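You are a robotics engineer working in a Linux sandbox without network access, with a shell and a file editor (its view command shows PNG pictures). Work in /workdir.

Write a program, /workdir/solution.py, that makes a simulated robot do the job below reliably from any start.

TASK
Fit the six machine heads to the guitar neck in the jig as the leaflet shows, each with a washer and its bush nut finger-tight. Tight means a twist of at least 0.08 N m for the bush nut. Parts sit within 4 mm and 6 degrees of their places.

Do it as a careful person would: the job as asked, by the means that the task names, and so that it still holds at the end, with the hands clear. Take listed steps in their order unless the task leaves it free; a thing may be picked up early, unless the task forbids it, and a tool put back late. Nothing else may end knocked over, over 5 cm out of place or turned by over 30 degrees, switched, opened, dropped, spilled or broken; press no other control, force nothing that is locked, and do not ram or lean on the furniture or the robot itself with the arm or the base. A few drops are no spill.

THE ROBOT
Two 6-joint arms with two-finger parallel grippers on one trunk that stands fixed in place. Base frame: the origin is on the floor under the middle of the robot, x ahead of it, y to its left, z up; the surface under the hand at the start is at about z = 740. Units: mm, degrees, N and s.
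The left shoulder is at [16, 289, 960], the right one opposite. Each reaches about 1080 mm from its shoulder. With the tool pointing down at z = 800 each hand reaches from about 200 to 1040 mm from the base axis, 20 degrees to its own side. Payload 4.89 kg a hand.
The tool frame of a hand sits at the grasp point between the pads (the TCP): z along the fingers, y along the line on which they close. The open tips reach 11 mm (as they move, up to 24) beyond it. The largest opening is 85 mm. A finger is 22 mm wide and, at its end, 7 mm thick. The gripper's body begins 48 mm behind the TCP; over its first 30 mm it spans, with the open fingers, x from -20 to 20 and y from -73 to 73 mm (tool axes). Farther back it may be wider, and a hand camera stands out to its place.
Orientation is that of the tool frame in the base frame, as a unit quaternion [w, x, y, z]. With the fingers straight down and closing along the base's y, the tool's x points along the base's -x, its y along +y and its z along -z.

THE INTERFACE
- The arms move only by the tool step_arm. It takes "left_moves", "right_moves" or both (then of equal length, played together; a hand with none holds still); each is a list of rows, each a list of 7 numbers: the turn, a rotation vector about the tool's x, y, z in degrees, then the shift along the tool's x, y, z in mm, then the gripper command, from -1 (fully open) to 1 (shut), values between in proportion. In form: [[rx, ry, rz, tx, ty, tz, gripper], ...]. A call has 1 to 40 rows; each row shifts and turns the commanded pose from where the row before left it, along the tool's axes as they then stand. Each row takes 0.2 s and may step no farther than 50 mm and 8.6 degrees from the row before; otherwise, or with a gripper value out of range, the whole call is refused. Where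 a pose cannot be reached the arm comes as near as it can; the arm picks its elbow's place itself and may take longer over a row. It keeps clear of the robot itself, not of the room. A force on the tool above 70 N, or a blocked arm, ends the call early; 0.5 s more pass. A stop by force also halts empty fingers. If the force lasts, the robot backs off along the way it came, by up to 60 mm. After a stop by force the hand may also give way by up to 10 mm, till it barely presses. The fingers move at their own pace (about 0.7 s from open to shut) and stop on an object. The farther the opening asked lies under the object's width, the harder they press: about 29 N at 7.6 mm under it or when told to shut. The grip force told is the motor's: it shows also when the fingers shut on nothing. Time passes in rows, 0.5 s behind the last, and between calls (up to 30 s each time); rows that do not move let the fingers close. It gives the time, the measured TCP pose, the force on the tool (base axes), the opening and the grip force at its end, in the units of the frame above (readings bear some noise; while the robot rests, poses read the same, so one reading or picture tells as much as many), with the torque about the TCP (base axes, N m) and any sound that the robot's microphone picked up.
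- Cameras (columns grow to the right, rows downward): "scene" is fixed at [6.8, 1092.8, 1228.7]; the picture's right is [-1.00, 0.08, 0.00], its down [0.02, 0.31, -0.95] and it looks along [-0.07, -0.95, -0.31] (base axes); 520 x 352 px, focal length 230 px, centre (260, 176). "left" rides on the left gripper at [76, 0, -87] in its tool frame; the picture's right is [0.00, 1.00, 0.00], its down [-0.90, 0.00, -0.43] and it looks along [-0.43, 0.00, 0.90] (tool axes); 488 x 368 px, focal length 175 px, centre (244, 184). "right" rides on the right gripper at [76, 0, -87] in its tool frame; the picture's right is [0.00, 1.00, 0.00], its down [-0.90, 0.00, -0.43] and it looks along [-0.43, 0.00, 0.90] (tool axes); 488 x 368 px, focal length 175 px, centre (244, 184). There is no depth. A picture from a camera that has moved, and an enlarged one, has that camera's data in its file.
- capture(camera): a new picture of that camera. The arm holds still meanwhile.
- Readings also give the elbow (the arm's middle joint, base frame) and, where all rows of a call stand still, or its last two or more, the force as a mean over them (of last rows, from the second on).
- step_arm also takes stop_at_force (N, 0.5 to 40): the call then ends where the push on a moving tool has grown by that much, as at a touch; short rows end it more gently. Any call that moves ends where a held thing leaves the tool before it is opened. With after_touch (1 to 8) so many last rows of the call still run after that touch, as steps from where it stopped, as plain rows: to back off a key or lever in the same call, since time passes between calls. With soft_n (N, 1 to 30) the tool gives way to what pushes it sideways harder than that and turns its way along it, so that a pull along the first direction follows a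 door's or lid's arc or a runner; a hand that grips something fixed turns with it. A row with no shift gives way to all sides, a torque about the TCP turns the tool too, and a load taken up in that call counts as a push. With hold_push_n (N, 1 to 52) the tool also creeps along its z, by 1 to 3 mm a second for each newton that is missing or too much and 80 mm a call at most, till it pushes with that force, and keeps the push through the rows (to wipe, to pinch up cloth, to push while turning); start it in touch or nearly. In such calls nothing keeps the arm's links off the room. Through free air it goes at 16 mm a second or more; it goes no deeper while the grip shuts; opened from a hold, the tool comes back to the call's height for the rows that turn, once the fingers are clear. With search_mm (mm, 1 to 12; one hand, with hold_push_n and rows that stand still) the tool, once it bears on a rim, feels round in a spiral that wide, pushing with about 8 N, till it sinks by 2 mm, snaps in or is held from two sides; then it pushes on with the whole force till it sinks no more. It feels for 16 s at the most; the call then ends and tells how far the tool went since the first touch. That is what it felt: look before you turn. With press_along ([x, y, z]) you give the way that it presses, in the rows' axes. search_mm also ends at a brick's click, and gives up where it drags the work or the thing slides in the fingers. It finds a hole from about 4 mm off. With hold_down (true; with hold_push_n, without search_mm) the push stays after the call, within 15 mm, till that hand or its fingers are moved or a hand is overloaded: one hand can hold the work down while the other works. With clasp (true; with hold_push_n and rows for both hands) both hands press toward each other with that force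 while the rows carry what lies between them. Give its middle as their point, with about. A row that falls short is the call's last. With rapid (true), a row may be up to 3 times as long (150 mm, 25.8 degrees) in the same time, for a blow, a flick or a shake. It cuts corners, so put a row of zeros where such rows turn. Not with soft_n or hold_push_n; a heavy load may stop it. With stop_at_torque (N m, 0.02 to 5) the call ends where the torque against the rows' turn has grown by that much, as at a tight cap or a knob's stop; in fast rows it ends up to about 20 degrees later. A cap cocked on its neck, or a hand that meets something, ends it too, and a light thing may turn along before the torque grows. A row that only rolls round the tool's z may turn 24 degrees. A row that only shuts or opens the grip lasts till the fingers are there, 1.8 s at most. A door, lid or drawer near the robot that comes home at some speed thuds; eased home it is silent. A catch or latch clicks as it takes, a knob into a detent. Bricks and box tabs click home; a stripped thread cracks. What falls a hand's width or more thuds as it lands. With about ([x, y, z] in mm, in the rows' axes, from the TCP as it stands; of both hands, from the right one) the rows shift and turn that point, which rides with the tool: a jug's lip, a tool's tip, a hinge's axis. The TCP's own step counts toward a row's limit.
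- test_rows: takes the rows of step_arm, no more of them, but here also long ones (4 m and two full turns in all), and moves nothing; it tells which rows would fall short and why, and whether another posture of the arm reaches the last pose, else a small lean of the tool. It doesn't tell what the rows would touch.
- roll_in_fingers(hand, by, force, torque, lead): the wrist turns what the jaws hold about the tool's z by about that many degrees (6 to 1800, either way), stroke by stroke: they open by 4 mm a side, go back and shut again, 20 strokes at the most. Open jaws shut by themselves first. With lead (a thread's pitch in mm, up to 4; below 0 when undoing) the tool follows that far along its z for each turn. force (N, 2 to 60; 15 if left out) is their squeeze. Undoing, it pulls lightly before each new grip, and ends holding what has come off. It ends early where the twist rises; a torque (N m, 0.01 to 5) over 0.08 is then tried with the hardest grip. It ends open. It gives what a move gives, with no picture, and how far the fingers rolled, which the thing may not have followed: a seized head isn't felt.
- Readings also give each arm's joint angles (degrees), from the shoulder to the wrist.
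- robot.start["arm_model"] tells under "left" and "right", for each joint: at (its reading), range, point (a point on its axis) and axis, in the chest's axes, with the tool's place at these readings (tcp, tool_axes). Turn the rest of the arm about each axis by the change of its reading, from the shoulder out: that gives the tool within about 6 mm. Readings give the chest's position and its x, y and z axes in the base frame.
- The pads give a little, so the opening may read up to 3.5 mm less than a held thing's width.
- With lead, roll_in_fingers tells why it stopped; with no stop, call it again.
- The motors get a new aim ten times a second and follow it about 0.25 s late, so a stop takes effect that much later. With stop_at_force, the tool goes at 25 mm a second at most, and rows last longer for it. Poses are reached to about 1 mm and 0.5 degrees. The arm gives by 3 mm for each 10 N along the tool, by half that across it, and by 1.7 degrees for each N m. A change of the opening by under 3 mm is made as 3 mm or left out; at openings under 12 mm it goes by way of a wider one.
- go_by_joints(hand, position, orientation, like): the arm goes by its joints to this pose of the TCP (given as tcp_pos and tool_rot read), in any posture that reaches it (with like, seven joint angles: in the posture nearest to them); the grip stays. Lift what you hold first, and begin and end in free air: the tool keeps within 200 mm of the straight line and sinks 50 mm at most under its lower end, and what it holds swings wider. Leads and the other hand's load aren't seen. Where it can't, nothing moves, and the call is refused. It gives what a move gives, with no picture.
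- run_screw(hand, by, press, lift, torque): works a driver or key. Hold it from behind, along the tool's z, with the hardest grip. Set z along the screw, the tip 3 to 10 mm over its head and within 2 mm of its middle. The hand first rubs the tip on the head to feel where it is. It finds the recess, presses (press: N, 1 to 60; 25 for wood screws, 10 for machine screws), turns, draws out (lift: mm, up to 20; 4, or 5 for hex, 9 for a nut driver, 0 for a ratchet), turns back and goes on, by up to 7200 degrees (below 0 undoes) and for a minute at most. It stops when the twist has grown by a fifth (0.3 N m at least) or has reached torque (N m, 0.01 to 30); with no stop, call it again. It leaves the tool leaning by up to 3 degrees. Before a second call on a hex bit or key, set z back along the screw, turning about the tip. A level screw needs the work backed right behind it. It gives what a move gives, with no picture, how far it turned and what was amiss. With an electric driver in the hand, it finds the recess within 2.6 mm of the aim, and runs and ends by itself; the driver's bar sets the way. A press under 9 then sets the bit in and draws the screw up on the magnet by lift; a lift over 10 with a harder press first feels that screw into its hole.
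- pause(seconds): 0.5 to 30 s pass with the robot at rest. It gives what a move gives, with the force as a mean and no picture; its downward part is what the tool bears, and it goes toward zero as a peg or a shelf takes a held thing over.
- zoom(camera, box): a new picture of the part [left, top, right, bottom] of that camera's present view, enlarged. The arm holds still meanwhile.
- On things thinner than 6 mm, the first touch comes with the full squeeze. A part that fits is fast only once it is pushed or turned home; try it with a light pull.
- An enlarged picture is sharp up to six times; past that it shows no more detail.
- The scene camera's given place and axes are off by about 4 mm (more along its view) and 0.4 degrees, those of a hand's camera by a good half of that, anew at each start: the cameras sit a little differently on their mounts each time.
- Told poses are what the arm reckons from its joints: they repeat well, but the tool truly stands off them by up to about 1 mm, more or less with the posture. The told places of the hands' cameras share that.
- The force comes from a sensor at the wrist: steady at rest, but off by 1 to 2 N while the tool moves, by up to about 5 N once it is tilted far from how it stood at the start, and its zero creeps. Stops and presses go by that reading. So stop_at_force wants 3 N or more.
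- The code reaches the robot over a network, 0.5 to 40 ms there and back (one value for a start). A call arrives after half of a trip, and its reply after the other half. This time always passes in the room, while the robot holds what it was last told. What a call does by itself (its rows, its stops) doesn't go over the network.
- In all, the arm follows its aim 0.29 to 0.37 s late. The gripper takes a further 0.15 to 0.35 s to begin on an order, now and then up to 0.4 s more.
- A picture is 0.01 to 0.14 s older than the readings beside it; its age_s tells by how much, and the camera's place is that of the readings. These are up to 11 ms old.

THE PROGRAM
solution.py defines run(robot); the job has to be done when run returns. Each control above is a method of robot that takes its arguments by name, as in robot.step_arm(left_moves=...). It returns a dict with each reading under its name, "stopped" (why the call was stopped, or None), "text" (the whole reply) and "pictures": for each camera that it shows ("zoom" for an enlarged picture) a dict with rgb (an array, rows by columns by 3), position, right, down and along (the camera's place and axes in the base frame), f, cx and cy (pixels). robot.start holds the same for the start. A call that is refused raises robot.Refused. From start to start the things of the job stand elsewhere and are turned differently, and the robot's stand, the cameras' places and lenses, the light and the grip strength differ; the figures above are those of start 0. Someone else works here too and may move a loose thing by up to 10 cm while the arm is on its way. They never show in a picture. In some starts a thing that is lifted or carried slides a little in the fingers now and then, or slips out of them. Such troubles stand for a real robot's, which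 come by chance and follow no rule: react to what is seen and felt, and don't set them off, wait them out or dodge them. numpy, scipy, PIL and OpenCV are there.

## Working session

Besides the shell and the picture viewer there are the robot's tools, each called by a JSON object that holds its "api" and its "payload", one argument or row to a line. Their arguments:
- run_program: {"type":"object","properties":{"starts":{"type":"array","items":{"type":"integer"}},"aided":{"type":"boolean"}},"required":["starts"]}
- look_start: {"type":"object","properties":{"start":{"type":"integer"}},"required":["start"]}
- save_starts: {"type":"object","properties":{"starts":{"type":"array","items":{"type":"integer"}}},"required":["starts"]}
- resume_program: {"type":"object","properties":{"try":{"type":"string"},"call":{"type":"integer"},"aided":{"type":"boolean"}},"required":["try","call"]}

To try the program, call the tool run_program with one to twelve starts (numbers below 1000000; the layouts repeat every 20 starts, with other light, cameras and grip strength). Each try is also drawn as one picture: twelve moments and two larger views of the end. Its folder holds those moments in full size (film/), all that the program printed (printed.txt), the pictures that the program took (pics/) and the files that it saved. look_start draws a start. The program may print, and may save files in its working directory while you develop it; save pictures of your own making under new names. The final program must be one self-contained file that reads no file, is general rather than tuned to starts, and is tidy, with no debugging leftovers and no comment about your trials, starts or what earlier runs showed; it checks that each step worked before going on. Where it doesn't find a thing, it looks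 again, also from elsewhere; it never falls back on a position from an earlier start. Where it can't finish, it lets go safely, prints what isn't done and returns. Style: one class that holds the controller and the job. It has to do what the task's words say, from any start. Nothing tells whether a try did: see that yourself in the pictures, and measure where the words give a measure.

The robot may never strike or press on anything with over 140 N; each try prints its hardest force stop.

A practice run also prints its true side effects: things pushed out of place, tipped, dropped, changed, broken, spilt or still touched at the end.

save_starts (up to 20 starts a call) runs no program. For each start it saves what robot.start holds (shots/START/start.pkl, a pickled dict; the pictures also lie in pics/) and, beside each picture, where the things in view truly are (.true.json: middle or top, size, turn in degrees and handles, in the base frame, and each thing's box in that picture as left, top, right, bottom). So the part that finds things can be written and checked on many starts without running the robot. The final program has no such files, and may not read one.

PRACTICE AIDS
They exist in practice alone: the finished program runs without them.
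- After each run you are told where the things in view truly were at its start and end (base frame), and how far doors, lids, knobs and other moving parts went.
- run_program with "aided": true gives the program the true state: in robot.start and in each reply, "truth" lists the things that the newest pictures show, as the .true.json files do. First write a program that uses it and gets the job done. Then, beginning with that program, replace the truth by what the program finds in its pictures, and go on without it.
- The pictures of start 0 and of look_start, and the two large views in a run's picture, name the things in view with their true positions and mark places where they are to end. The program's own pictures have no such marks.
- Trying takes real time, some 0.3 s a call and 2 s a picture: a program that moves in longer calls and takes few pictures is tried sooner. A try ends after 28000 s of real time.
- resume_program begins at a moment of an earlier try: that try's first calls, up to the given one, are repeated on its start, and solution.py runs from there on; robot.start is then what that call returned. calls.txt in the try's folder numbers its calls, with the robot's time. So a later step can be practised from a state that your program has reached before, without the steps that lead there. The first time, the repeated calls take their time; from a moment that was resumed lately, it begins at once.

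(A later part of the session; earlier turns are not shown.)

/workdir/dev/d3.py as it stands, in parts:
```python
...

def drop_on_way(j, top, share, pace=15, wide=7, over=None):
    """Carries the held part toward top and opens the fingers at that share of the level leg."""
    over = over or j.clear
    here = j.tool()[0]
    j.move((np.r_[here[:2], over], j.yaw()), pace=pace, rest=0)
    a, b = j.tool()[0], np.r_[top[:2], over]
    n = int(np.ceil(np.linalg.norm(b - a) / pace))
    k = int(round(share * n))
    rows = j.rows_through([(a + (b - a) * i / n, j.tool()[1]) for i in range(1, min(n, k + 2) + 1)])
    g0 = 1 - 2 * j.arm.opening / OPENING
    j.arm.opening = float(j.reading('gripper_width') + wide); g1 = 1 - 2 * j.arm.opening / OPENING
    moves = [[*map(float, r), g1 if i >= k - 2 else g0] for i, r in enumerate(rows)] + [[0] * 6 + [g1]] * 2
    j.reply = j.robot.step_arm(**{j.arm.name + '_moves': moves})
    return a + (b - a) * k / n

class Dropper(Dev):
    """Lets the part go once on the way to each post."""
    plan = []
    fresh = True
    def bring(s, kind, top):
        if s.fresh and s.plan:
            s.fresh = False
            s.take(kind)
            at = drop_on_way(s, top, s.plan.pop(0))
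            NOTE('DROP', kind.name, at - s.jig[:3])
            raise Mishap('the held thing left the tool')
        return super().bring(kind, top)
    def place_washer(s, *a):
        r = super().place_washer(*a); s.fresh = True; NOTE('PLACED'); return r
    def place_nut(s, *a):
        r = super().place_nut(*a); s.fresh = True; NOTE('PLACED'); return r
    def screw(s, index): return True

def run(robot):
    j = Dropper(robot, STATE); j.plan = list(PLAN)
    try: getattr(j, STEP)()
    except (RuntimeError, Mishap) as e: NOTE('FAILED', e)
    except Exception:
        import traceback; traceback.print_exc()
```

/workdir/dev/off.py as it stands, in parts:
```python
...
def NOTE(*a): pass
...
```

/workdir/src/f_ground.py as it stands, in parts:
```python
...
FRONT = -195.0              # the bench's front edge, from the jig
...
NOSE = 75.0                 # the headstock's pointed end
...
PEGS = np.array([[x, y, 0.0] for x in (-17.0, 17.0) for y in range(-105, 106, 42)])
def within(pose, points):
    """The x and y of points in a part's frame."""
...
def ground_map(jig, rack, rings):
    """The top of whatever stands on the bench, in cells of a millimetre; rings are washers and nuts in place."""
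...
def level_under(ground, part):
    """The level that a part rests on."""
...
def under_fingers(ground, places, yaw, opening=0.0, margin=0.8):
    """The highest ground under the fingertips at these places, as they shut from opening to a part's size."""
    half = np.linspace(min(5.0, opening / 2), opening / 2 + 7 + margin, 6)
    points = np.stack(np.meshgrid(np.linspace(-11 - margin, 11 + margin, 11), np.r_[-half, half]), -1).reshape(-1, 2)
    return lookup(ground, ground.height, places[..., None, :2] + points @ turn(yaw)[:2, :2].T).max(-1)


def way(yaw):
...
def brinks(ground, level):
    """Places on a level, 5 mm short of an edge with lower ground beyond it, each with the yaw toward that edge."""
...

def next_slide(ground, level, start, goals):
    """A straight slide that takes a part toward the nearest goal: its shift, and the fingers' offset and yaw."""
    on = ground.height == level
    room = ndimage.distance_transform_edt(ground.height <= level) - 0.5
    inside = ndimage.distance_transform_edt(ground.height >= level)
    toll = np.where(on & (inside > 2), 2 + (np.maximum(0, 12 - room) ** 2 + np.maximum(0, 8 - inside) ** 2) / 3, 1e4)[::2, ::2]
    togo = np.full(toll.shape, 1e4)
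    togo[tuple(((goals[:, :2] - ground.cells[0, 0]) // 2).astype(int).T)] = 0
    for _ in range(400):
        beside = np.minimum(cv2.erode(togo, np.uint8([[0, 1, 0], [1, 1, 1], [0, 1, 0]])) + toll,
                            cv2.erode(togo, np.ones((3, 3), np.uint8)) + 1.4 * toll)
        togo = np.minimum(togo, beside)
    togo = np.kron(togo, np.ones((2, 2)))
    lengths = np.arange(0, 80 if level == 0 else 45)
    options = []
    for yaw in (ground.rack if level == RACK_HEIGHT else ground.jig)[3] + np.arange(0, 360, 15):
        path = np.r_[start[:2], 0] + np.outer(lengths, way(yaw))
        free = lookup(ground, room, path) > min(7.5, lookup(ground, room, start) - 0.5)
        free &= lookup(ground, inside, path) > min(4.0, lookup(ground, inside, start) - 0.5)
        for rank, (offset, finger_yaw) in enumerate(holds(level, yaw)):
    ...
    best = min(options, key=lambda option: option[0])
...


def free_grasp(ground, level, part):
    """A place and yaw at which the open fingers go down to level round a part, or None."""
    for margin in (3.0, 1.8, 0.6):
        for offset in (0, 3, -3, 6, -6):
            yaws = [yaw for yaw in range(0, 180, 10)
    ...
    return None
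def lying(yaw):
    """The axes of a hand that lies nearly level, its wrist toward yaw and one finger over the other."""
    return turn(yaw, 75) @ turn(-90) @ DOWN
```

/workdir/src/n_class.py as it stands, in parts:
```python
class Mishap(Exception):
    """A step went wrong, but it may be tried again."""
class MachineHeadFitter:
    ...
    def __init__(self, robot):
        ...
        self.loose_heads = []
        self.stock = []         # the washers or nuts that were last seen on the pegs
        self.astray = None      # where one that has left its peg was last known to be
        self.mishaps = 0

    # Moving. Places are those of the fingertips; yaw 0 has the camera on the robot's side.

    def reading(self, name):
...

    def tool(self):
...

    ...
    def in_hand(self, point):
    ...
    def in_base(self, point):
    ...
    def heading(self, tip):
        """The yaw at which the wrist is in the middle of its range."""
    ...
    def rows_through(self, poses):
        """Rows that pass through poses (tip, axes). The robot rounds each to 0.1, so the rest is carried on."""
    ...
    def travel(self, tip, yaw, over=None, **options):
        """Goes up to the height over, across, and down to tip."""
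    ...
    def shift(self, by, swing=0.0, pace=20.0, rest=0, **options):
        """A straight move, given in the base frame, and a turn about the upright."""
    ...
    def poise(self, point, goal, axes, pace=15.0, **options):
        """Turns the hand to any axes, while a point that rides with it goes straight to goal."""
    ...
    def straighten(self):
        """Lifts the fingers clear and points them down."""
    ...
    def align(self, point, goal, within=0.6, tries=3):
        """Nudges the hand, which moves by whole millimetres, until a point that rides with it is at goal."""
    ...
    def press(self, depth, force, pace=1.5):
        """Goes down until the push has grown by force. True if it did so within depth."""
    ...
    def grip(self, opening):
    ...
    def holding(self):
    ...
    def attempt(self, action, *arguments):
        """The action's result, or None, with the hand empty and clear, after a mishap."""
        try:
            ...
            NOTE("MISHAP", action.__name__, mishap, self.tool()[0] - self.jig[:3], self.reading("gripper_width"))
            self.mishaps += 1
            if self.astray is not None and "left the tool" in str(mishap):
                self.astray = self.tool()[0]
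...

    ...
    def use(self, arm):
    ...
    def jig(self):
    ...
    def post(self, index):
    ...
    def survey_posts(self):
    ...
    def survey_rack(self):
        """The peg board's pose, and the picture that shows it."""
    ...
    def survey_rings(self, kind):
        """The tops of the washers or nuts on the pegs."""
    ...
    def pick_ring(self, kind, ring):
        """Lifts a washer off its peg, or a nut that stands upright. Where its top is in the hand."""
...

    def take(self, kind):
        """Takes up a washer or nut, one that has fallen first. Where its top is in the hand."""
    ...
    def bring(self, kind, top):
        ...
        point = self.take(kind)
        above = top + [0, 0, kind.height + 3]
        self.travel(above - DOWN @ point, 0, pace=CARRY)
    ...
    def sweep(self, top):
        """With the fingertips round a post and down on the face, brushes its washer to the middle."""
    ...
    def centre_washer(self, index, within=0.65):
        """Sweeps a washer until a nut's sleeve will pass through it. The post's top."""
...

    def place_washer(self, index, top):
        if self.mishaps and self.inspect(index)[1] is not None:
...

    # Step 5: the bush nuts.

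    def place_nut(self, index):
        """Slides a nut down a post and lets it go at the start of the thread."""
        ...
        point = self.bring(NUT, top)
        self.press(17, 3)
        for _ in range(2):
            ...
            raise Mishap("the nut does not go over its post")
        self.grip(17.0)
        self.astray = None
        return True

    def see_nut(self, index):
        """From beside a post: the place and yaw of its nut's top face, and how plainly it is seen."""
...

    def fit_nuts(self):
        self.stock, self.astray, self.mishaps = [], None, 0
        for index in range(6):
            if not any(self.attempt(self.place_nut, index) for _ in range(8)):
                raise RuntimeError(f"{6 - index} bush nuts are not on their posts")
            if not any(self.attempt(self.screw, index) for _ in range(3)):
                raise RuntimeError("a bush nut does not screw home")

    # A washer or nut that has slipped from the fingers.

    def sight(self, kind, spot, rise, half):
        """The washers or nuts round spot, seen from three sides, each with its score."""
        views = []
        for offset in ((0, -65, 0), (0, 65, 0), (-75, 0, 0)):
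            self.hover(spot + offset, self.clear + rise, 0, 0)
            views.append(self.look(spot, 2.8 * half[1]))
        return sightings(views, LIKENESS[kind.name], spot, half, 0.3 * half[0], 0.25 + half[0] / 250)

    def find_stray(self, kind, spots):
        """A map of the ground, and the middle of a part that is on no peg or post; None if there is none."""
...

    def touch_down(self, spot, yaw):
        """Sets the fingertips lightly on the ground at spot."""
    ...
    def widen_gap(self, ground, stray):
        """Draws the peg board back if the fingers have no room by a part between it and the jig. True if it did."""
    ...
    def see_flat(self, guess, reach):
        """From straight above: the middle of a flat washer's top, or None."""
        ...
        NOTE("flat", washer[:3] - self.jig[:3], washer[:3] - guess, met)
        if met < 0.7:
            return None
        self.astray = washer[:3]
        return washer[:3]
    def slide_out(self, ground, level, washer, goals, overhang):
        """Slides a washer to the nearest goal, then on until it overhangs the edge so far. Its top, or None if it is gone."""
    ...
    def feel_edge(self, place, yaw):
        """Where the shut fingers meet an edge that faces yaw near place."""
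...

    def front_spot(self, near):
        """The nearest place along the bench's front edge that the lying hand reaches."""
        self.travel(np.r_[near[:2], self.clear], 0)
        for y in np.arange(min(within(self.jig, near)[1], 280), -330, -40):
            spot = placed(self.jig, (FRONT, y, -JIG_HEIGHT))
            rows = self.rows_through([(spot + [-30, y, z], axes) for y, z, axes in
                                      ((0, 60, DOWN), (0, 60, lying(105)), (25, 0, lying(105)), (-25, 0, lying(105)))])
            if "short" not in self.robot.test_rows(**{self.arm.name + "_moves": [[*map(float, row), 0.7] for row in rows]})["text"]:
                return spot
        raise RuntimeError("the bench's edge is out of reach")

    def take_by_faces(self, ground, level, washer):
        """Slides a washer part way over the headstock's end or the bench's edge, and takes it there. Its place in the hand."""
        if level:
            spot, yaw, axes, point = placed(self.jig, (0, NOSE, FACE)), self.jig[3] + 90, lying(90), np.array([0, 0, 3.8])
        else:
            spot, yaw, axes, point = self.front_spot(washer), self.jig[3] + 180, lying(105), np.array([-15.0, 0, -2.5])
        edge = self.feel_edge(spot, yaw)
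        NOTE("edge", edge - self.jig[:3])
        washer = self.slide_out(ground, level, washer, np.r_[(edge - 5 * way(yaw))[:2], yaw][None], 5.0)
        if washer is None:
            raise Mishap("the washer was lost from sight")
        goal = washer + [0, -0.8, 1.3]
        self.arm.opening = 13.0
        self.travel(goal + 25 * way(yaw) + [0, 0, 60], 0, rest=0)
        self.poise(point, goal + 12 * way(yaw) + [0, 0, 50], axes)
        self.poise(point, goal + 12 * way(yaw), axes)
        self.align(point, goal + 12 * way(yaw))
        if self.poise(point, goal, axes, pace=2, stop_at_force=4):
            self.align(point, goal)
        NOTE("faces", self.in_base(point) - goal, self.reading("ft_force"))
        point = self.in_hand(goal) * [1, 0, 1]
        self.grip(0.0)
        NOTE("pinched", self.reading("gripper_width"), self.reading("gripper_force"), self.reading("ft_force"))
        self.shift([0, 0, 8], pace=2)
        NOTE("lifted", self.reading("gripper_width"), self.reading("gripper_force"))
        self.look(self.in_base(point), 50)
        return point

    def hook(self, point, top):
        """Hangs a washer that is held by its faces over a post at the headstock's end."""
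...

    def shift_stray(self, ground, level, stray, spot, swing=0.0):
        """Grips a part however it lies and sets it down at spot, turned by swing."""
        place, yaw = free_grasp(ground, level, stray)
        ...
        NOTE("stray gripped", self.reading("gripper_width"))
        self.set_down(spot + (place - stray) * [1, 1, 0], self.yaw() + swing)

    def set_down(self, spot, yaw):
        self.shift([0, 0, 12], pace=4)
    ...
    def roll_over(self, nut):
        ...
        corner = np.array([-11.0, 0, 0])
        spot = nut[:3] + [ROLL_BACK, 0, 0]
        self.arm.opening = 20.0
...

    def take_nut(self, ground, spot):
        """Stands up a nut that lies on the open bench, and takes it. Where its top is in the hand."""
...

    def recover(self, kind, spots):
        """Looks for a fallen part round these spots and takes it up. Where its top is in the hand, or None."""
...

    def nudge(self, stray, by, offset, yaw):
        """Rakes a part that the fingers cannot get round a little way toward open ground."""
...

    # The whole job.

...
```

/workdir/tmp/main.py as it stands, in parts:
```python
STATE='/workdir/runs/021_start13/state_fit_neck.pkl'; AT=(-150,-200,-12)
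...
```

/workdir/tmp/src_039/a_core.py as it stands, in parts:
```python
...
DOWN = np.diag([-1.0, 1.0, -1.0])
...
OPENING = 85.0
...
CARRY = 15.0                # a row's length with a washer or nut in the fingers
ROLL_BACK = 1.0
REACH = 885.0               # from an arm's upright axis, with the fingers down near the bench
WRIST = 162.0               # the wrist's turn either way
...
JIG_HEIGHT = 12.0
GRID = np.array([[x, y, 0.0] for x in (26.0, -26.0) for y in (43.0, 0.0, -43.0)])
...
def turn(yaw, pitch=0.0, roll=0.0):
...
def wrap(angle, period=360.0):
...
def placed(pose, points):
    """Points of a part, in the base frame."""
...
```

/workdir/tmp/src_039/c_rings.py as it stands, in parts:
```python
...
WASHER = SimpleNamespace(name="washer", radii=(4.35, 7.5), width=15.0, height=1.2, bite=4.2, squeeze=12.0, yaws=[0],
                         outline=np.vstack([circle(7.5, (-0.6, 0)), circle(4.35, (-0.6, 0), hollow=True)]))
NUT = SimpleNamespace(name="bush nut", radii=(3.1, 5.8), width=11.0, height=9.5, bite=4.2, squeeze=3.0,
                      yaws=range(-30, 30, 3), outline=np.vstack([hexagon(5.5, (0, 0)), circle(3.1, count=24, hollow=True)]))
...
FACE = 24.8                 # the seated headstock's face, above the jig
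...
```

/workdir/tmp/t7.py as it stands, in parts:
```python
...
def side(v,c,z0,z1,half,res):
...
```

```bash
cd /workdir && python3 - <<'EOF'
p='src/f_ground.py'; s=open(p).read()
s=s[:s.index("def lying(")]+'''def lying(yaw):
    """The axes of a hand that lies nearly level, with its wrist toward yaw and its camera on the robot's side."""
    return turn(yaw, 75) @ turn(-90 * np.sign(yaw)) @ DOWN


# The ways that such a hand's wrist points at the headstock's end and at the bench's edge: the forearm then stays high.
AT_NOSE, AT_FRONT = 75.0, -105.0
'''
open(p,'w').write(s)
p='src/n_class.py'; s=open(p).read()
a=s.index("    def front_spot("); b=s.index("    def shift_stray(")
s=s[:a]+'''    def front_spot(self, near):
        """The nearest place along the bench's front edge that the lying hand reaches."""
        self.travel(np.r_[near[:2], self.clear], 0)
        for y in sorted(range(50, 251, 25), key=lambda y: abs(y - near[1])):
            spot = placed(self.jig, (FRONT, y - self.jig[1], -JIG_HEIGHT))
            rows = self.rows_through([(spot + [-30, 0, 60], DOWN)] + [
                (spot + [-30, aside, rise], lying(AT_FRONT)) for aside, rise in ((0, 60), (15, 0), (-15, 0))])
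            reply = self.robot.test_rows(**{self.arm.name + "_moves": [[*map(float, row), 0.7] for row in rows]})
            if "short" not in reply["text"]:
                return spot
        raise RuntimeError("the bench's edge is out of reach")

    def take_by_faces(self, ground, level, washer):
        """Slides a washer part way over the headstock's end or the bench's edge and takes it there. Its place in the hand."""
        if level:
            spot, yaw, wrist, point = placed(self.jig, (0, NOSE, FACE)), self.jig[3] + 90, AT_NOSE, np.array([0, 0, 3.8])
        else:
            spot, yaw, wrist, point = self.front_spot(washer), self.jig[3] + 180, AT_FRONT, np.array([-15.0, 0, -2.5])
        edge = self.feel_edge(spot, yaw)
        NOTE("edge", edge - self.jig[:3])
        washer = self.slide_out(ground, level, washer, np.r_[(edge - 5 * way(yaw))[:2], yaw][None], 5.0)
        if washer is None:
            raise Mishap("the washer was lost from sight")
        goal, axes = washer - 0.8 * way(wrist) + [0, 0, 1.3], lying(wrist)
        self.arm.opening = 13.0
        self.travel(goal + 25 * way(yaw) + [0, 0, 60], 0, rest=0)
        self.poise(point, goal + 12 * way(yaw) + [0, 0, 50], axes)
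        self.poise(point, goal + 12 * way(yaw), axes)
        self.align(point, goal + 12 * way(yaw))
        if self.poise(point, goal, axes, pace=2, stop_at_force=4):
            self.align(point, goal)
        NOTE("faces", self.in_base(point) - goal, self.reading("ft_force"))
        point = self.in_hand(goal) * [1, 0, 1]
        self.grip(0.0)
        self.astray = washer
        NOTE("pinched", self.reading("gripper_width"), self.reading("gripper_force"), self.reading("ft_force"))
        self.shift([0, 0, 8], pace=2)
        NOTE("lifted", self.reading("gripper_width"), self.reading("gripper_force"))
        if not self.holding():
            raise Mishap("the washer was not gripped")
        return point

    def hook(self, point, top):
        """Hangs a washer that is held by its faces over a post at the headstock's end, and presses it flat."""
        axes = lying(AT_NOSE)
        self.shift([0, 0, top[2] + 40 - self.in_base(point)[2]], pace=CARRY)
        if self.tool()[1][1, 2] > 0:
            self.straighten()
        self.poise(point, top + [0, 0, 40], axes)
        self.poise(point, top + [0, 0, 4], axes, pace=8)
        for offset in [np.zeros(3)] + [1.8 * way(yaw) for yaw in (0, 90, 180, 270, 45, 135, 225, 315)]:
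            self.align(point, top + offset + [0, 0, 4])
            self.press(7.5, 3, pace=1)
            NOTE("hook", self.in_base(point) - top, self.reading("ft_force"))
            if self.in_base(point)[2] < top[2] - 2:
                break
            self.shift([0, 0, 5])
        self.astray = top
        self.grip(6.0)
        away = self.tool()[0] - self.in_base(point) - 5 * axes[:, 2]
        self.shift(away * [1, 1, 0] * 10 / np.linalg.norm(away), pace=3)
        self.straighten()
        self.arm.opening = 9.5
        self.travel(top + [0, 0, 3], 0)
        self.align(np.zeros(3), top + [0, 0, 3])
        self.press(18, 6)

'''+s[b:]
s=s.replace("        if met < 0.7:\n            return None\n        self.astray = washer[:3]","        if met < 0.55:\n            return None\n        self.astray = washer[:3]")
open(p,'w').write(s)
EOF
sed -i 's/for ring, at, level, index in .*/for ring, at, level, index in ((rings[1], AT, 0, 0), (rings[0], (0, 55, FACE), JIG_HEIGHT + FACE, 3), (rings[2], (AT[0], AT[1] + 20, AT[2]), 0, 3)):/' dev/p4.py
(echo; echo "STATE='/workdir/runs/021_start13/state_fit_neck.pkl'; AT=(-175,-160,-12)"; cat dev/p4.py) > tmp/main.py; ./mk.sh tmp/main.py
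```

```text
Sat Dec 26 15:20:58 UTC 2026
```

{"api": "resume_program", "payload": {
  "try": "021_start13",
  "call": 140,
  "aided": true
}}

```text
start 13: the program ran to its end; ended at 682 s after 273 calls; force stops 0; side effects: none; picture: runs/041_start13/film.png
truly, at the start (base frame, mm): guitar neck middle [685.0, 15.0, 779.0], turned -92.0 degrees; machine head middle [440.0, -31.0, 759.0], turned -147.0 degrees; washer middle [417.0, 337.0, 757.0], turned -98.0 degrees; washer middle [412.0, 295.0, 757.0], turned -98.0 degrees; machine head middle [429.0, -90.0, 759.0], turned 94.0 degrees; washer middle [406.0, 254.0, 757.0], turned -98.0 degrees; machine head middle [430.0, -195.0, 759.0], turned 84.0 degrees; washer middle [401.0, 212.0, 757.0], turned -98.0 degrees; machine head middle [435.0, -263.0, 759.0], turned 119.0 degrees; washer middle [395.0, 170.0, 757.0], turned -98.0 degrees; machine head middle [411.0, -343.0, 759.0], turned 40.0 degrees; washer middle [390.0, 129.0, 757.0], turned -98.0 degrees; bush nut middle [451.0, 333.0, 753.0], turned -98.0 degrees; bush nut middle [446.0, 291.0, 753.0], turned -98.0 degrees; bush nut middle [440.0, 249.0, 753.0], turned -98.0 degrees; bush nut middle [434.0, 208.0, 753.0], turned -98.0 degrees
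truly, at the end (base frame, mm): guitar neck middle [547.0, -30.0, 777.0], turned -90.0 degrees; machine head middle [587.0, 248.0, 771.0], turned -90.0 degrees; machine head middle [587.0, 162.0, 771.0], turned -90.0 degrees; machine head middle [508.0, 251.0, 771.0], turned 90.0 degrees; machine head middle [508.0, 208.0, 771.0], turned 90.0 degrees; washer middle [521.0, 248.0, 786.0], turned 27.0 degrees; machine head middle [508.0, 165.0, 771.0], turned 90.0 degrees; washer middle [574.0, 246.0, 783.0], turned 8.0 degrees; machine head middle [587.0, 205.0, 771.0], turned -90.0 degrees; washer middle [521.0, 250.0, 778.0], turned -85.0 degrees; peg board middle [420.0, 231.0, 749.0], turned -98.0 degrees; white parts box lid flap middle [552.0, 465.0, 741.0], turned to 0.0 degrees (shut 90.0, open 0.0); neck stand middle [684.0, 7.0, 753.0], turned -92.0 degrees; leaflet middle [853.0, 104.0, 873.0], turned -91.0 degrees; white parts box left lid wing middle [654.0, 559.0, 741.0], turned to 0.0 degrees (shut 90.0, open 0.0); white parts box lid middle [552.0, 562.0, 741.0], turned to 0.0 degrees (shut 90.0, open 0.0)
truly, parts that move: white parts box lid flap turns from 90 (shut) to 0 (open) degrees: 0 at the start, 0 to 0 on the way, 0 at the end; white parts box left lid wing turns from 90 (shut) to 0 (open) degrees: 0 at the start, 0 to 0 on the way, 0 at the end; white parts box lid turns from 90 (shut) to 0 (open) degrees: 0 at the start, 0 to 0 on the way, 0 at the end; white parts box right lid wing turns from 90 (shut) to 0 (open) degrees: 0 at the start, 0 to 0 on the way, 0 at the end; white parts box back wall turns from 90 (shut) to 0 (open) degrees: -0 at the start, -0 to -0 on the way, -0 at the end; white parts box left back ear turns from 90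 (shut) to 0 (open) degrees: 0 at the start, 0 to 0 on the way, 0 at the end; white parts box right back ear turns from 90 (shut) to 0 (open) degrees: 0 at the start, 0 to 0 on the way, 0 at the end
[347.0 #206] TRUTH (array([-192.09, -156.55,   -0.9 ]), 15) [-192.2  -156.34   -1.54]
[410.6 #246] RESULT (array([573.44, 249.28, 789.9 ]), None) (array([26.91, 39.45, 31.1 ]), 91)
[514.0 #303] TRUTH (array([ 0.91, 71.45, 36.1 ]), 13) [ 2.38 71.37 35.6 ]
[535.8 #316] RESULT (array([521.44, 249.12, 789.9 ]), array([-0.45,  1.5 ,  0.  ])) (array([-26.09,  44.45,  26.1 ]), 0)
[617.0 #369] TRUTH (array([-192.09, -132.55,   -1.9 ]), 15) [-191.32 -132.3    -1.85]
[682.1 #413] RESULT (array([521.69, 249.67, 789.9 ]), array([-0.6 ,  0.83,  0.  ])) (array([-26.09,  43.45,  26.1 ]), 0)
```

```bash
cd /workdir && cut -c1-200 runs/041_start13/log.txt | grep -v -e flat -e slide
```

```text
[252.5 #142] posts [array([-0.25, -0.35]), array([-0.2 ,  0.05]), array([-0.2,  0. ]), array([0.4 , 0.05]), array([ 0.4 , -0.05]), array([ 0.05, -0.2 ])] [0.93 0.93 0.92 0.96 0.97 0.87]
[255.1 #144] rack [-126.68   24.08   -4.     -7.48   -0.     -0.  ] 0.67
[256.9 #146] rack [-126.61   24.09   -4.     -7.52   -0.     -0.  ] 0.66
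[256.9 #146] survey washer 6
[278.9 #159] TEXT test_rows every row is in reach
[286.4 #163] edge [-194.99 -156.76  -12.  ]
[344.2 #203] faces [ 0.35 -0.07 -0.48] [-0.5  0.8 -3.7]
[345.5 #204] pinched 1.2 19.6 [-0.5  1.1 -2.6]
[347.0 #205] lifted 1.2 20.2
[347.0 #206] TRUTH (array([-192.09, -156.55,   -0.9 ]), 15) [-192.2  -156.34   -1.54]
[362.4 #212] hook [ 0.03  0.55 -1.7 ] [0.3 2.2 2.5]
[366.6 #215] hook [ 1.93  0.55 -1.6 ] [0.1 2.2 2.3]
[370.8 #218] hook [ 0.03  1.15 -1.6 ] [0.7 1.9 2.2]
[374.7 #221] hook [-1.77  0.25 -0.8 ] [1.1 1.9 1.5]
[378.7 #224] hook [-0.17 -1.85 -1.7 ] [0.5 2.2 2.4]
[382.7 #227] hook [ 1.13  0.95 -1.7 ] [0.7 1.8 2.5]
[386.8 #230] hook [-0.97  1.15 -1.4 ] [0.2 2.2 2.3]
[390.7 #233] hook [-0.97 -1.15 -1.6 ] [0.7 2.  2.6]
[394.9 #236] hook [ 0.73 -1.55 -1.7 ] [0.4 1.8 2.5]
[410.6 #245] inspect 0 [2.32 1.57] 0.2
[410.6 #246] RESULT (array([573.44, 249.28, 789.9 ]), None) (array([26.91, 39.45, 31.1 ]), 91)
[440.5 #261] edge [-0.08 75.18 24.8 ]
[511.2 #300] faces [-0.47 -0.07 -0.15] [0.6 2.2 1.4]
[512.5 #301] pinched 1.2 20.7 [0.5 2.1 2. ]
[514.0 #302] lifted 1.2 20.6
[514.0 #303] TRUTH (array([ 0.91, 71.45, 36.1 ]), 13) [ 2.38 71.37 35.6 ]
[521.0 #307] hook [ 0.07  0.24 -3.1 ] [0.3 2.2 2.9]
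[535.8 #315] inspect 3 [-0.45  1.5 ] 0.98
[535.8 #316] RESULT (array([521.44, 249.12, 789.9 ]), array([-0.45,  1.5 ,  0.  ])) (array([-26.09,  44.45,  26.1 ]), 0)
[557.4 #329] TEXT test_rows every row is in reach
[565.0 #333] edge [-194.78 -131.76  -12.  ]
[614.4 #366] faces [-0.03 -0.38  0.15] [-0.6  1.  -4.1]
[615.5 #367] pinched 1.2 20.0 [-0.5  0.8 -3.5]
[617.0 #368] lifted 1.2 20.0
[617.0 #369] TRUTH (array([-192.09, -132.55,   -1.9 ]), 15) [-191.32 -132.3    -1.85]
[631.6 #375] hook [-0.58  0.34 -1.8 ] [0.6 2.  2.3]
[635.8 #378] hook [ 1.22  0.14 -1.9 ] [0.4 2.3 2.1]
[639.2 #381] hook [0.52 2.24 1.5 ] [0.4 2.  2.8]
[643.2 #384] hook [-1.38 -0.36 -1.9 ] [0.8 1.8 2.5]
[648.2 #388] hook [ 0.22 -2.06 -1.8 ] [0.3 1.9 2.1]
[651.7 #391] hook [0.92 0.65 0.44] [0.4 2.2 1.6]
[655.3 #394] hook [-0.88  1.54  1.2 ] [0.6 1.3 1.8]
[659.4 #397] hook [-0.28 -1.46 -1.8 ] [0.1 2.1 2.5]
[663.6 #400] hook [ 0.72 -1.66 -1.9 ] [0.1 2.1 2.1]
[682.1 #412] inspect 3 [-0.6   0.83] 0.77
[682.1 #413] RESULT (array([521.69, 249.67, 789.9 ]), array([-0.6 ,  0.83,  0.  ])) (array([-26.09,  43.45,  26.1 ]), 0)
```

```bash
cd /workdir && python3 - <<'EOF'
p='src/f_ground.py'; s=open(p).read()
s=s.replace('''def lying(yaw):''','''def lying(yaw, lean=75):''').replace("turn(yaw, 75) @","turn(yaw, lean) @")
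s=s.replace('''    """The highest ground under the fingertips at these places, as they shut from opening to a part's size."""
    half = np.linspace(min(5.0, opening / 2), opening / 2 + 7 + margin, 6)
    points = np.stack(np.meshgrid(np.linspace(-11 - margin, 11 + margin, 11), np.r_[-half, half]), -1).reshape(-1, 2)''',
'''    """The highest ground under and between the fingertips at these places."""
    half = np.array([11, opening / 2 + 7]) + margin
    points = half * np.stack(np.meshgrid(*[np.linspace(-1, 1, 11)] * 2), -1).reshape(-1, 2)''')
s=s.replace("for offset in (0, 3, -3, 6, -6):","for offset in (0, 3, -3, 6, -6, 8, -8):")
open(p,'w').write(s)

p='src/a_core.py'; s=open(p).read()
s=s.replace("ROLL_BACK = 1.0\n","")
open(p,'w').write(s)

p='src/n_class.py'; s=open(p).read()
def sub(start,end,new):
    global s
    a=s.index(start); b=s.index(end,a)
    s=s[:a]+new+s[b:]
s=s.replace("        self.mishaps = 0\n\n    # Moving","\n    # Moving")
s=s.replace("            self.mishaps += 1\n","            self.stock = []\n")
sub("    def take(self, kind):","        above = top + [0, 0, kind.height + 3]",'''    def next_ring(self, kind):
        """The top of the next washer or nut on the pegs. None if one has fallen, or if the pegs are bare."""
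        if self.astray is None:
            self.stock = self.stock or self.survey_rings(kind)
            if self.stock:
                return self.stock.pop(0)
        return None

    def bring(self, kind, point, top):
        """Carries a washer or nut to just above a post's top. Where it then is in the hand."""
''')
sub("    def place_washer(","    # Step 5",'''    def place_washer(self, bare, tops):
        """Puts a washer over one of the bare posts. That post, or None if no washer was taken."""
        ring = self.next_ring(WASHER)
        index = bare[-1 if ring is None else 0]
        if ring is None:
            point = self.recover(WASHER, bare)
            if point is None:
                return None
            self.hook(point, tops[index])
        else:
            self.bring(WASHER, self.pick_ring(WASHER, ring), tops[index])
            self.shift([0, 0, self.jig[2] + FACE + 0.7 - self.tool()[0][2]], pace=3, stop_at_force=4)
            self.grip(20.0)
            self.sweep(tops[index])
        return index

    def fit_washers(self):
        """The posts at the headstock's end come last, as only they can take a washer that is held by its faces."""
        self.use(self.left)
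        bare, tops = [2, 5, 1, 4, 0, 3], self.survey_posts()
        for _ in range(20):
            served = self.attempt(self.place_washer, bare, tops)
            for index in bare[:] if served is None else [served]:
                if self.inspect(index)[1] is not None:
                    bare.remove(index)
                    self.astray = None
            if not bare:
                return
        raise RuntimeError(f"{len(bare)} washers are not on their posts")

''')
sub("    def place_nut(","        self.press(17, 3)",'''    def place_nut(self, index, bare):
        """Slides a nut down a post and lets it go at the start of the thread. True if one was taken."""
        top = self.centre_washer(index)
        ring = self.next_ring(NUT)
        point = self.recover(NUT, bare) if ring is None else self.pick_ring(NUT, ring)
        if point is None:
            return False
        point = self.bring(NUT, point, top)
''')
s=s.replace("        self.grip(17.0)\n        self.astray = None\n        return True\n","        self.grip(17.0)\n        return True\n")
sub("    def fit_nuts(","    # A washer or nut that has slipped",'''    def fit_nuts(self):
        bare = list(range(6))
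        for _ in range(20):
            started = self.attempt(self.place_nut, bare[0], bare)
            for index in bare[:1] if started else bare[:]:
                if not started and self.see_nut(index)[1] < 0.55:
                    continue
                if any(self.attempt(self.screw, index) for _ in range(3)):
                    bare.remove(index)
                    self.astray = None
                elif self.see_nut(index)[1] > 0.55:
                    raise RuntimeError("a bush nut does not screw home")
            if not bare:
                return
        raise RuntimeError(f"{len(bare)} bush nuts are not on their posts")

''')
sub("    def find_stray(","    def touch_down(",'''    def find_stray(self, kind, spots, bare):
        """A map of the ground, and the middle of a part that is on no peg or post; None if there is none."""
        self.arm.opening = OPENING
        rack = self.survey_rack()[0]
        homes = np.vstack([placed(rack, PEGS), placed(self.jig, np.delete(GRID, bare, axis=0))])

        def at_home(point):
            return np.linalg.norm(homes[:, :2] - point[:2], axis=1).min() < 4

        for spot in spots:
            seen = self.sight(kind, np.r_[spot[:2], self.bench + 20], 30, (80, 110))
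            rings = [point for score, point in seen if score > 0.6 and at_home(point)]
            NOTE("sighted", [(round(float(score), 2), (point - self.jig[:3]).round(1)) for score, point in seen if not at_home(point)][:4])
            for point in [point for score, point in seen if score > 0.45 and not at_home(point)][:3]:
                for score, stray in self.sight(kind, point, 0, (20, 20))[:3]:
                    NOTE("close", score, stray - self.jig[:3])
                    if score > 0.55 and not at_home(stray):
                        self.astray = stray
                        return ground_map(self.jig, rack, [*rings, *homes[len(PEGS):]]), stray
        return None

''')
s=s.replace('''        axes = lying(AT_NOSE)
        self.shift([0, 0, top[2] + 40''','''        axes = lying(AT_NOSE, 65)
        self.shift([0, 0, top[2] + 40''')
sub("        for offset in [np.zeros(3)] + [1.8","    def shift_stray(",'''        for offset in [np.zeros(3), *(1.6 * way(yaw) for yaw in (90, 270, 0, 180, 45, 135, 225, 315)), np.zeros(3)]:
            self.align(point, top + offset + [0, 0, 4])
            self.press(8.5, 5, pace=1)
            NOTE("hook", self.in_base(point) - top, self.reading("ft_force"))
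            if self.in_base(point)[2] < top[2] - 2.7:
                break
        self.astray = top
        self.grip(6.0)
        away = self.tool()[0] - self.in_base(point) - 5 * axes[:, 2]
        self.shift(away * [1, 1, 0] * 10 / np.linalg.norm(away) + [0, 0, 1], pace=3)
        self.straighten()
        self.press_flat(top)

    def press_flat(self, top):
        """Pushes down a washer that may hang aslant on a post."""
        self.arm.opening = 9.5
        self.travel(top + [0, 0, 3], 0)
        self.align(np.zeros(3), top + [0, 0, 3])
        self.press(18, 6)

''')
s=s.replace("            self.align(point, top + offset + [0, 0, 4])\n","            self.shift([0, 0, top[2] + 4 - self.in_base(point)[2]])\n            self.align(point, top + offset + [0, 0, 4])\n")
s=s.replace("nut[:3] + [ROLL_BACK, 0, 0]","nut[:3] + [0.5, 0, 0]")
sub("    def recover(","    def nudge(",'''    def recover(self, kind, bare):
        """Looks for a fallen part and takes it up. Where it is in the hand, or None if it is not where it fell."""
        everywhere = placed(self.jig, [(x, y, 0) for y in (0, -180, 180) for x in (-125, -15, 80)])
        for _ in range(10):
            found = self.find_stray(kind, everywhere if self.astray is None else [self.astray], bare)
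            if found is None and self.astray is None:
                raise RuntimeError(f"no loose {kind.name} was found")
            if found is None:
                self.astray = None
                return None
            ground, stray = found
            level = level_under(ground, stray)
            NOTE("STRAY", kind.name, stray - self.jig[:3], level)
            if self.widen_gap(ground, stray):
                continue
            for index in bare:
                if np.linalg.norm((stray - self.post(index))[:2]) < 3:
                    return self.press_flat(self.post(index))
            top = np.r_[stray[:2], self.bench + level + WASHER.height]
            if kind is WASHER and stray[2] < top[2] + 2 and self.see_flat(top, 3) is not None:
                if level in (0, JIG_HEIGHT + FACE):
                    return self.take_by_faces(ground, level, top)
                self.slide_out(ground, level, top, brinks(ground, level), 11.0)
            elif free_grasp(ground, level, stray) is None:
                self.nudge(ground, level, stray)
            else:
                spot = placed(self.jig, (-140, max(within(self.jig, ground.rack)[1] + 170, 170), -JIG_HEIGHT))
                self.shift_stray(ground, level, stray, spot)
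                if kind is NUT:
                    return self.take_nut(spot)
                self.shift([0, -14, 0], pace=3)
        raise Mishap(f"the fallen {kind.name} could not be taken up")

''')
sub("    def nudge(","    # The whole job",'''    def nudge(self, ground, level, stray):
        """Rakes a part that the fingers cannot get round a little way toward open ground."""
        plan = next_slide(ground, level, stray, clearings(ground, level))
        if plan is None:
            raise RuntimeError("a fallen part lies where the fingers cannot get at it")
        by, offset, yaw = plan
        NOTE("nudge", *plan)
        self.arm.opening = 0.0
        self.travel(stray + offset + [0, 0, 12], self.heading(stray) + wrap(yaw - self.heading(stray), 180), rest=0)
        self.press(20, 3)
        self.shift(by * min(1.0, 12 / np.linalg.norm(by)), pace=3, hold_push_n=3)

''')
s=s.replace("def take_nut(self, ground, spot):","def take_nut(self, spot):")
s=s.replace("def shift_stray(self, ground, level, stray, spot, swing=0.0):","def shift_stray(self, ground, level, stray, spot):").replace('''and sets it down at spot, turned by swing."""''','''and sets it down at spot."""''').replace("* [1, 1, 0], self.yaw() + swing)\n\n    def set_down","* [1, 1, 0], self.yaw())\n\n    def set_down")
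s=s.replace("        self.shift([0, 0, -14, 0], pace=3)","")
s=s.replace("                self.shift([0, -14, 0], pace=3)\n","                self.shift(14 * self.tool()[1][:, 1], pace=3)\n")
open(p,'w').write(s)

p='src/f_ground.py'; s=open(p).read()
s=s.replace("def next_slide(",'''def clearings(ground, level):
    """The places on a level that lie farthest from anything higher, or far enough."""
    room = ndimage.distance_transform_edt(ground.height <= level) * (ndimage.distance_transform_edt(ground.height >= level) > 4)
    return ground.cells[(ground.height == level) & (room >= min(15.0, room.max()))]


def next_slide(''')
open(p,'w').write(s)

open('dev/d3.py','w').write(open('dev/d3.py').read().split("class Dropper")[0]+'''class Dropper(Dev):
    """Lets each part that comes fresh from a peg go on the way to its post."""
    plan = []
    fresh = False
    def next_ring(s, kind):
        r = super().next_ring(kind); s.fresh = r is not None
        if r is not None and not s.plan: raise RuntimeError('plan done')
        return r
    def bring(s, kind, point, top):
        share = s.plan.pop(0) if s.fresh and s.plan else None
        if share is not None:
            at = drop_on_way(s, top, share)
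            NOTE('DROP', kind.name, at - s.jig[:3])
            raise Mishap('the held thing left the tool')
        return super().bring(kind, point, top)
    def inspect(s, i):
        r = super().inspect(i)
        if r[1] is not None and STEP == 'fit_washers': NOTE('PLACED', i)
        return r
    def screw(s, index):
        nut, met = s.see_nut(index); NOTE('PLACED', index, nut[2] - s.jig[2], met); return met > 0.4

def run(robot):
    j = Dropper(robot, STATE); j.plan = list(PLAN); j.stock = []; j.astray = None
    try: getattr(j, STEP)()
    except (RuntimeError, Mishap) as e: NOTE('ENDED', e)
    except Exception:
        import traceback; traceback.print_exc()
''')
EOF
cat > dt.sh <<'EOF'
#!/bin/bash
# dt.sh START STEP PLAN
prev=fit_neck; [ $2 = fit_nuts ] && prev=fit_washers
(echo; echo "STATE='/workdir/runs/$1/state_$prev.pkl'; PLAN=$3; STEP='$2'"; cat dev/d3.py) > tmp/main.py; ./mk.sh tmp/main.py; grep "STATE $prev" runs/$1/log.txt
EOF
chmod +x dt.sh; ./dt.sh 021_start14 fit_washers "[0.1,0.35]"; sed -n '/def shift_stray/,/def recover/p' src/n_class.py
```

```text
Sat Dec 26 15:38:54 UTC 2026
[209.2 #121] STATE fit_neck
    def shift_stray(self, ground, level, stray, spot):
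        """Grips a part however it lies and sets it down at spot."""
        place, yaw = free_grasp(ground, level, stray)
        self.arm.opening = 18.0
        self.touch_down(np.r_[place[:2], self.bench + level], yaw)
        self.shift([0, 0, 1])
        if self.grip(0.0) < 0.5:
            raise Mishap("the fingers closed on nothing")
        NOTE("stray gripped", self.reading("gripper_width"))
        self.set_down(spot + (place - stray) * [1, 1, 0], self.yaw())

    def set_down(self, spot, yaw):
        self.shift([0, 0, 12], pace=4)
        self.travel(spot + [0, 0, 10], yaw, pace=CARRY, rest=0)
        self.press(14, 3)
        self.grip(self.reading("gripper_width") + 6)
        self.astray = spot

    def roll_over(self, nut):
        """Takes a nut by its head with a corner of the leaning pads, and sets it down turned by most of a right angle."""
        corner = np.array([-11.0, 0, 0])
        spot = nut[:3] + [0.5, 0, 0]
        self.arm.opening = 20.0
        self.travel(spot + [0, 0, 40], 0, rest=0)
        self.poise(corner, spot + [0, 0, 25], turn(0, 62) @ DOWN)
        self.poise(corner, spot + [0, 0, 4], turn(0, 62) @ DOWN)
        self.align(corner, spot + [0, 0, 4])
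        self.press(7, 3, pace=0.7)
        self.shift([0, 0, 1])
        width = self.grip(0.0)
        NOTE("roll", self.in_base(corner) - spot, width)
        self.look(nut[:3], 50)
        self.poise(corner, spot + [0, 0, 25], turn(0, 62) @ DOWN)
        self.poise(corner, spot + [0, 0, 14], turn(0, -15) @ DOWN)
        self.look(self.in_base(corner), 50)
        self.press(16, 3)
        NOTE("rolled", self.in_base(corner) - spot, self.reading("gripper_width"))
        self.grip(width + 6)
        self.poise(corner, spot + [0, 0, 30], turn(0, -15) @ DOWN)

    def take_nut(self, spot):
        """Stands up a nut that lies on the open bench, and takes it. Where its top is in the hand."""
        for _ in range(10):
            self.arm.opening = OPENING
            view = self.look_down(spot, spot[2] + 30, 110, ahead=40)
            flat = from_above(view, spot + [0, 0, 5], (35, 35), 0.4)
            likeness = nut_likeness(flat.rgb, 0.4)
            if likeness.max() < 0.4:
                raise Mishap("the nut was lost from sight")
            guess = spot + np.r_[np.array(np.unravel_index(likeness.argmax(), likeness.shape)) * 0.4 - 35, 0]
            fits = {rest: best_place(view, outline, guess, (4, 4, 0), 0.4, yaws) for rest, (outline, yaws) in RESTS.items()}
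            rest = max(fits, key=lambda rest: fits[rest][1])
            nut = fits[rest][0]
            NOTE("rest", rest, nut - self.jig, [round(fit[1], 2) for fit in fits.values()])
            self.astray = nut[:3]
            if rest == "upright":
                return self.pick_ring(NUT, nut[:3] + [0, 0, NUT.height])
            swing = -wrap(nut[3], 360 if rest == "on its side" else 60)
            if abs(swing) < 12 and np.linalg.norm(nut[:3] - spot) < 25:
                self.roll_over(nut)
                continue
            self.arm.opening = 20.0
            yaw = nut[3] + wrap(-swing / 2 - nut[3], 180)
            self.touch_down(nut[:3], yaw)
            self.shift([0, 0, 1])
            self.grip(0.0)
            self.set_down(spot, self.yaw() + swing)
        raise Mishap("the nut does not stand up")

    def recover(self, kind, bare):
```

{"api": "resume_program", "payload": {
  "try": "021_start14",
  "call": 121
}}

```text
start 14: the program ran to its end; ended at 227 s after 10 calls; force stops 0; side effects: mh washer5 is still touched; picture: runs/042_start14/film.png
truly, at the start (base frame, mm): guitar neck middle [809.0, -167.0, 779.0], turned -89.0 degrees; machine head middle [523.0, -106.0, 759.0], turned 90.0 degrees; washer middle [520.0, 160.0, 757.0], turned -94.0 degrees; machine head middle [530.0, -216.0, 759.0], turned 95.0 degrees; washer middle [517.0, 118.0, 757.0], turned -94.0 degrees; machine head middle [479.0, -288.0, 759.0], turned -144.0 degrees; washer middle [514.0, 76.0, 757.0], turned -94.0 degrees; machine head middle [555.0, -347.0, 759.0], turned 48.0 degrees; washer middle [511.0, 34.0, 757.0], turned -94.0 degrees; machine head middle [516.0, -453.0, 759.0], turned 68.0 degrees; washer middle [508.0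, -8.0, 757.0], turned -94.0 degrees; machine head middle [494.0, -387.0, 759.0], turned 14.0 degrees; washer middle [505.0, -49.0, 757.0], turned -94.0 degrees; bush nut middle [554.0, 158.0, 753.0], turned -94.0 degrees; bush nut middle [551.0, 116.0, 753.0], turned -94.0 degrees; bush nut middle [548.0, 74.0, 753.0], turned -94.0 degrees
truly, at the end (base frame, mm): guitar neck middle [647.0, -180.0, 777.0], turned -90.0 degrees; machine head middle [686.0, 55.0, 771.0], turned -90.0 degrees; machine head middle [607.0, 58.0, 771.0], turned 90.0 degrees; machine head middle [686.0, 98.0, 771.0], turned -90.0 degrees; machine head middle [607.0, 101.0, 771.0], turned 90.0 degrees; washer middle [511.0, 34.0, 757.0], turned -94.0 degrees; machine head middle [686.0, 12.0, 771.0], turned -90.0 degrees; washer middle [508.0, -8.0, 757.0], turned -94.0 degrees; machine head middle [607.0, 15.0, 771.0], turned 90.0 degrees; washer middle [506.0, -50.0, 769.0], turned -94.0 degrees; bush nut middle [554.0, 158.0, 753.0], turned -94.0 degrees; bush nut middle [551.0, 116.0, 753.0], turned -94.0 degrees; bush nut middle [548.0, 74.0, 753.0], turned -94.0 degrees; bush nut middle [545.0, 32.0, 753.0], turned -94.0 degrees; bush nut middle [542.0, -10.0, 753.0], turned -94.0 degrees; bush nut middle [539.0, -52.0, 753.0], turned -94.0 degrees
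truly, parts that move: white parts box right back ear turns from 90 (shut) to 0 (open) degrees: 0 at the start, 0 to 0 on the way, 0 at the end; white parts box right side turns from 90 (shut) to 0 (open) degrees: -0 at the start, -0 to -0 on the way, -0 at the end; white parts box right lid wing turns from 90 (shut) to 0 (open) degrees: 0 at the start, 0 to 0 on the way, 0 at the end; white parts box lid flap turns from 90 (shut) to 0 (open) degrees: 0 at the start, 0 to 0 on the way, 0 at the end
Traceback (most recent call last):
  File "solution.py", line 1689, in run
    try: getattr(j, STEP)()
         ~~~~~~~~~~~~~~~~^^
  File "solution.py", line 1178, in fit_washers
    served = self.attempt(self.place_washer, bare, tops)
  File "solution.py", line 733, in attempt
    return action(*arguments)
  File "solution.py", line 1167, in place_washer
    self.bring(WASHER, self.pick_ring(WASHER, ring), tops[index])
    ~~~~~~~~~~^^^^^^^^^^^^^^^^^^^^^^^^^^^^^^^^^^^^^^^^^^^^^^^^^^^
  File "solution.py", line 1676, in bring
    at = drop_on_way(s, top, share)
         ^^^^^^^^^^^
NameError: name 'drop_on_way' is not defined
```

```bash
cd /workdir && cut -c1-160 runs/042_start14/log.txt
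```

```text
[217.4 #124] posts [array([-0.15,  0.2 ]), array([-0.35, -0.2 ]), array([-0.35, -0.3 ]), array([-0.2 , -0.35]), array([-0.15, -0.2 ]), array([0.05, 0.25])] [0.7
[219.9 #126] rack [-117.48   -2.63   -4.     -3.94   -0.     -0.  ] 0.68
[219.9 #126] survey washer 6
```

```bash
cd /workdir && python3 - <<'EOF'
s=open('runs/036_start14/solution.py').read()
h=s[s.index("def drop_on_way"):s.index("class Dropper")]
d=open('dev/d3.py').read()
open('dev/d3.py','w').write("\n"+h+d)
EOF
./dt.sh 021_start14 fit_washers "[0.1,0.35]"
```

```text
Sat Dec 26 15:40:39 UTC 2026
[209.2 #121] STATE fit_neck
```

{"api": "resume_program", "payload": {
  "try": "021_start14",
  "call": 121
}}

```text
start 14: the program ran to its end; ended at 543 s after 262 calls; force stops 0; side effects: mh washer4 is still touched; picture: runs/043_start14/film.png
truly, at the start (base frame, mm): guitar neck middle [809.0, -167.0, 779.0], turned -89.0 degrees; machine head middle [523.0, -106.0, 759.0], turned 90.0 degrees; washer middle [520.0, 160.0, 757.0], turned -94.0 degrees; machine head middle [530.0, -216.0, 759.0], turned 95.0 degrees; washer middle [517.0, 118.0, 757.0], turned -94.0 degrees; machine head middle [479.0, -288.0, 759.0], turned -144.0 degrees; washer middle [514.0, 76.0, 757.0], turned -94.0 degrees; machine head middle [555.0, -347.0, 759.0], turned 48.0 degrees; washer middle [511.0, 34.0, 757.0], turned -94.0 degrees; machine head middle [516.0, -453.0, 759.0], turned 68.0 degrees; washer middle [508.0, -8.0, 757.0], turned -94.0 degrees; machine head middle [494.0, -387.0, 759.0], turned 14.0 degrees; washer middle [505.0, -49.0, 757.0], turned -94.0 degrees; bush nut middle [554.0, 158.0, 753.0], turned -94.0 degrees; bush nut middle [551.0, 116.0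, 753.0], turned -94.0 degrees; bush nut middle [548.0, 74.0, 753.0], turned -94.0 degrees
truly, at the end (base frame, mm): guitar neck middle [648.0, -180.0, 777.0], turned -90.0 degrees; machine head middle [687.0, 55.0, 771.0], turned -90.0 degrees; washer middle [519.0, 159.0, 757.0], turned -94.0 degrees; machine head middle [608.0, 58.0, 771.0], turned 90.0 degrees; washer middle [516.0, 117.0, 757.0], turned -94.0 degrees; machine head middle [687.0, 98.0, 771.0], turned -90.0 degrees; washer middle [513.0, 76.0, 757.0], turned -94.0 degrees; machine head middle [608.0, 101.0, 771.0], turned 90.0 degrees; washer middle [510.0, 34.0, 757.0], turned -94.0 degrees; machine head middle [687.0, 12.0, 771.0], turned -90.0 degrees; washer middle [587.0, -9.0, 886.0], turned -10.0 degrees; machine head middle [608.0, 15.0, 771.0], turned 90.0 degrees; washer middle [590.0, -6.0, 759.0], turned 39.0 degrees; bush nut middle [552.0, 157.0, 753.0], turned -94.0 degrees; bush nut middle [550.0, 115.0, 753.0], turned -94.0 degrees; bush nut middle [547.0, 73.0, 753.0], turned -94.0 degrees
truly, parts that move: white parts box right back ear turns from 90 (shut) to 0 (open) degrees: 0 at the start, 0 to 0 on the way, 0 at the end; white parts box right side turns from 90 (shut) to 0 (open) degrees: -0 at the start, -0 to -0 on the way, -0 at the end; white parts box right lid wing turns from 90 (shut) to 0 (open) degrees: 0 at the start, 0 to 0 on the way, 0 at the end; white parts box lid flap turns from 90 (shut) to 0 (open) degrees: 0 at the start, 0 to 0 on the way, 0 at the end; white parts box lid turns from 90 (shut) to 0 (open) degrees: 0 at the start, 0 to 0 on the way, 0 at the end
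[231.0 #134] DROP washer [-128.84 -100.31   52.  ]
[231.0 #134] MISHAP place_washer the held thing left the tool [-100.29  -89.8    52.1 ] 21.6
[296.1 #189] DROP washer [-83.87 -57.23  52.2 ]
[296.1 #189] MISHAP place_washer the held thing left the tool [-56.44 -54.1   51.3 ] 22.1
[328.3 #217] STRAY washer [-93.19 -59.02  -3.  ] 8.0
[360.1 #238] STRAY washer [-98.34 -59.52  -3.25] 8.0
[412.8 #279] STRAY washer [-100.35  -54.6    -2.5 ] 8.0
[480.4 #329] MISHAP place_washer the ground is not at the height expected [-76.49 -49.22  -7.3 ] 0.0
[543.1 #383] ENDED plan done
```

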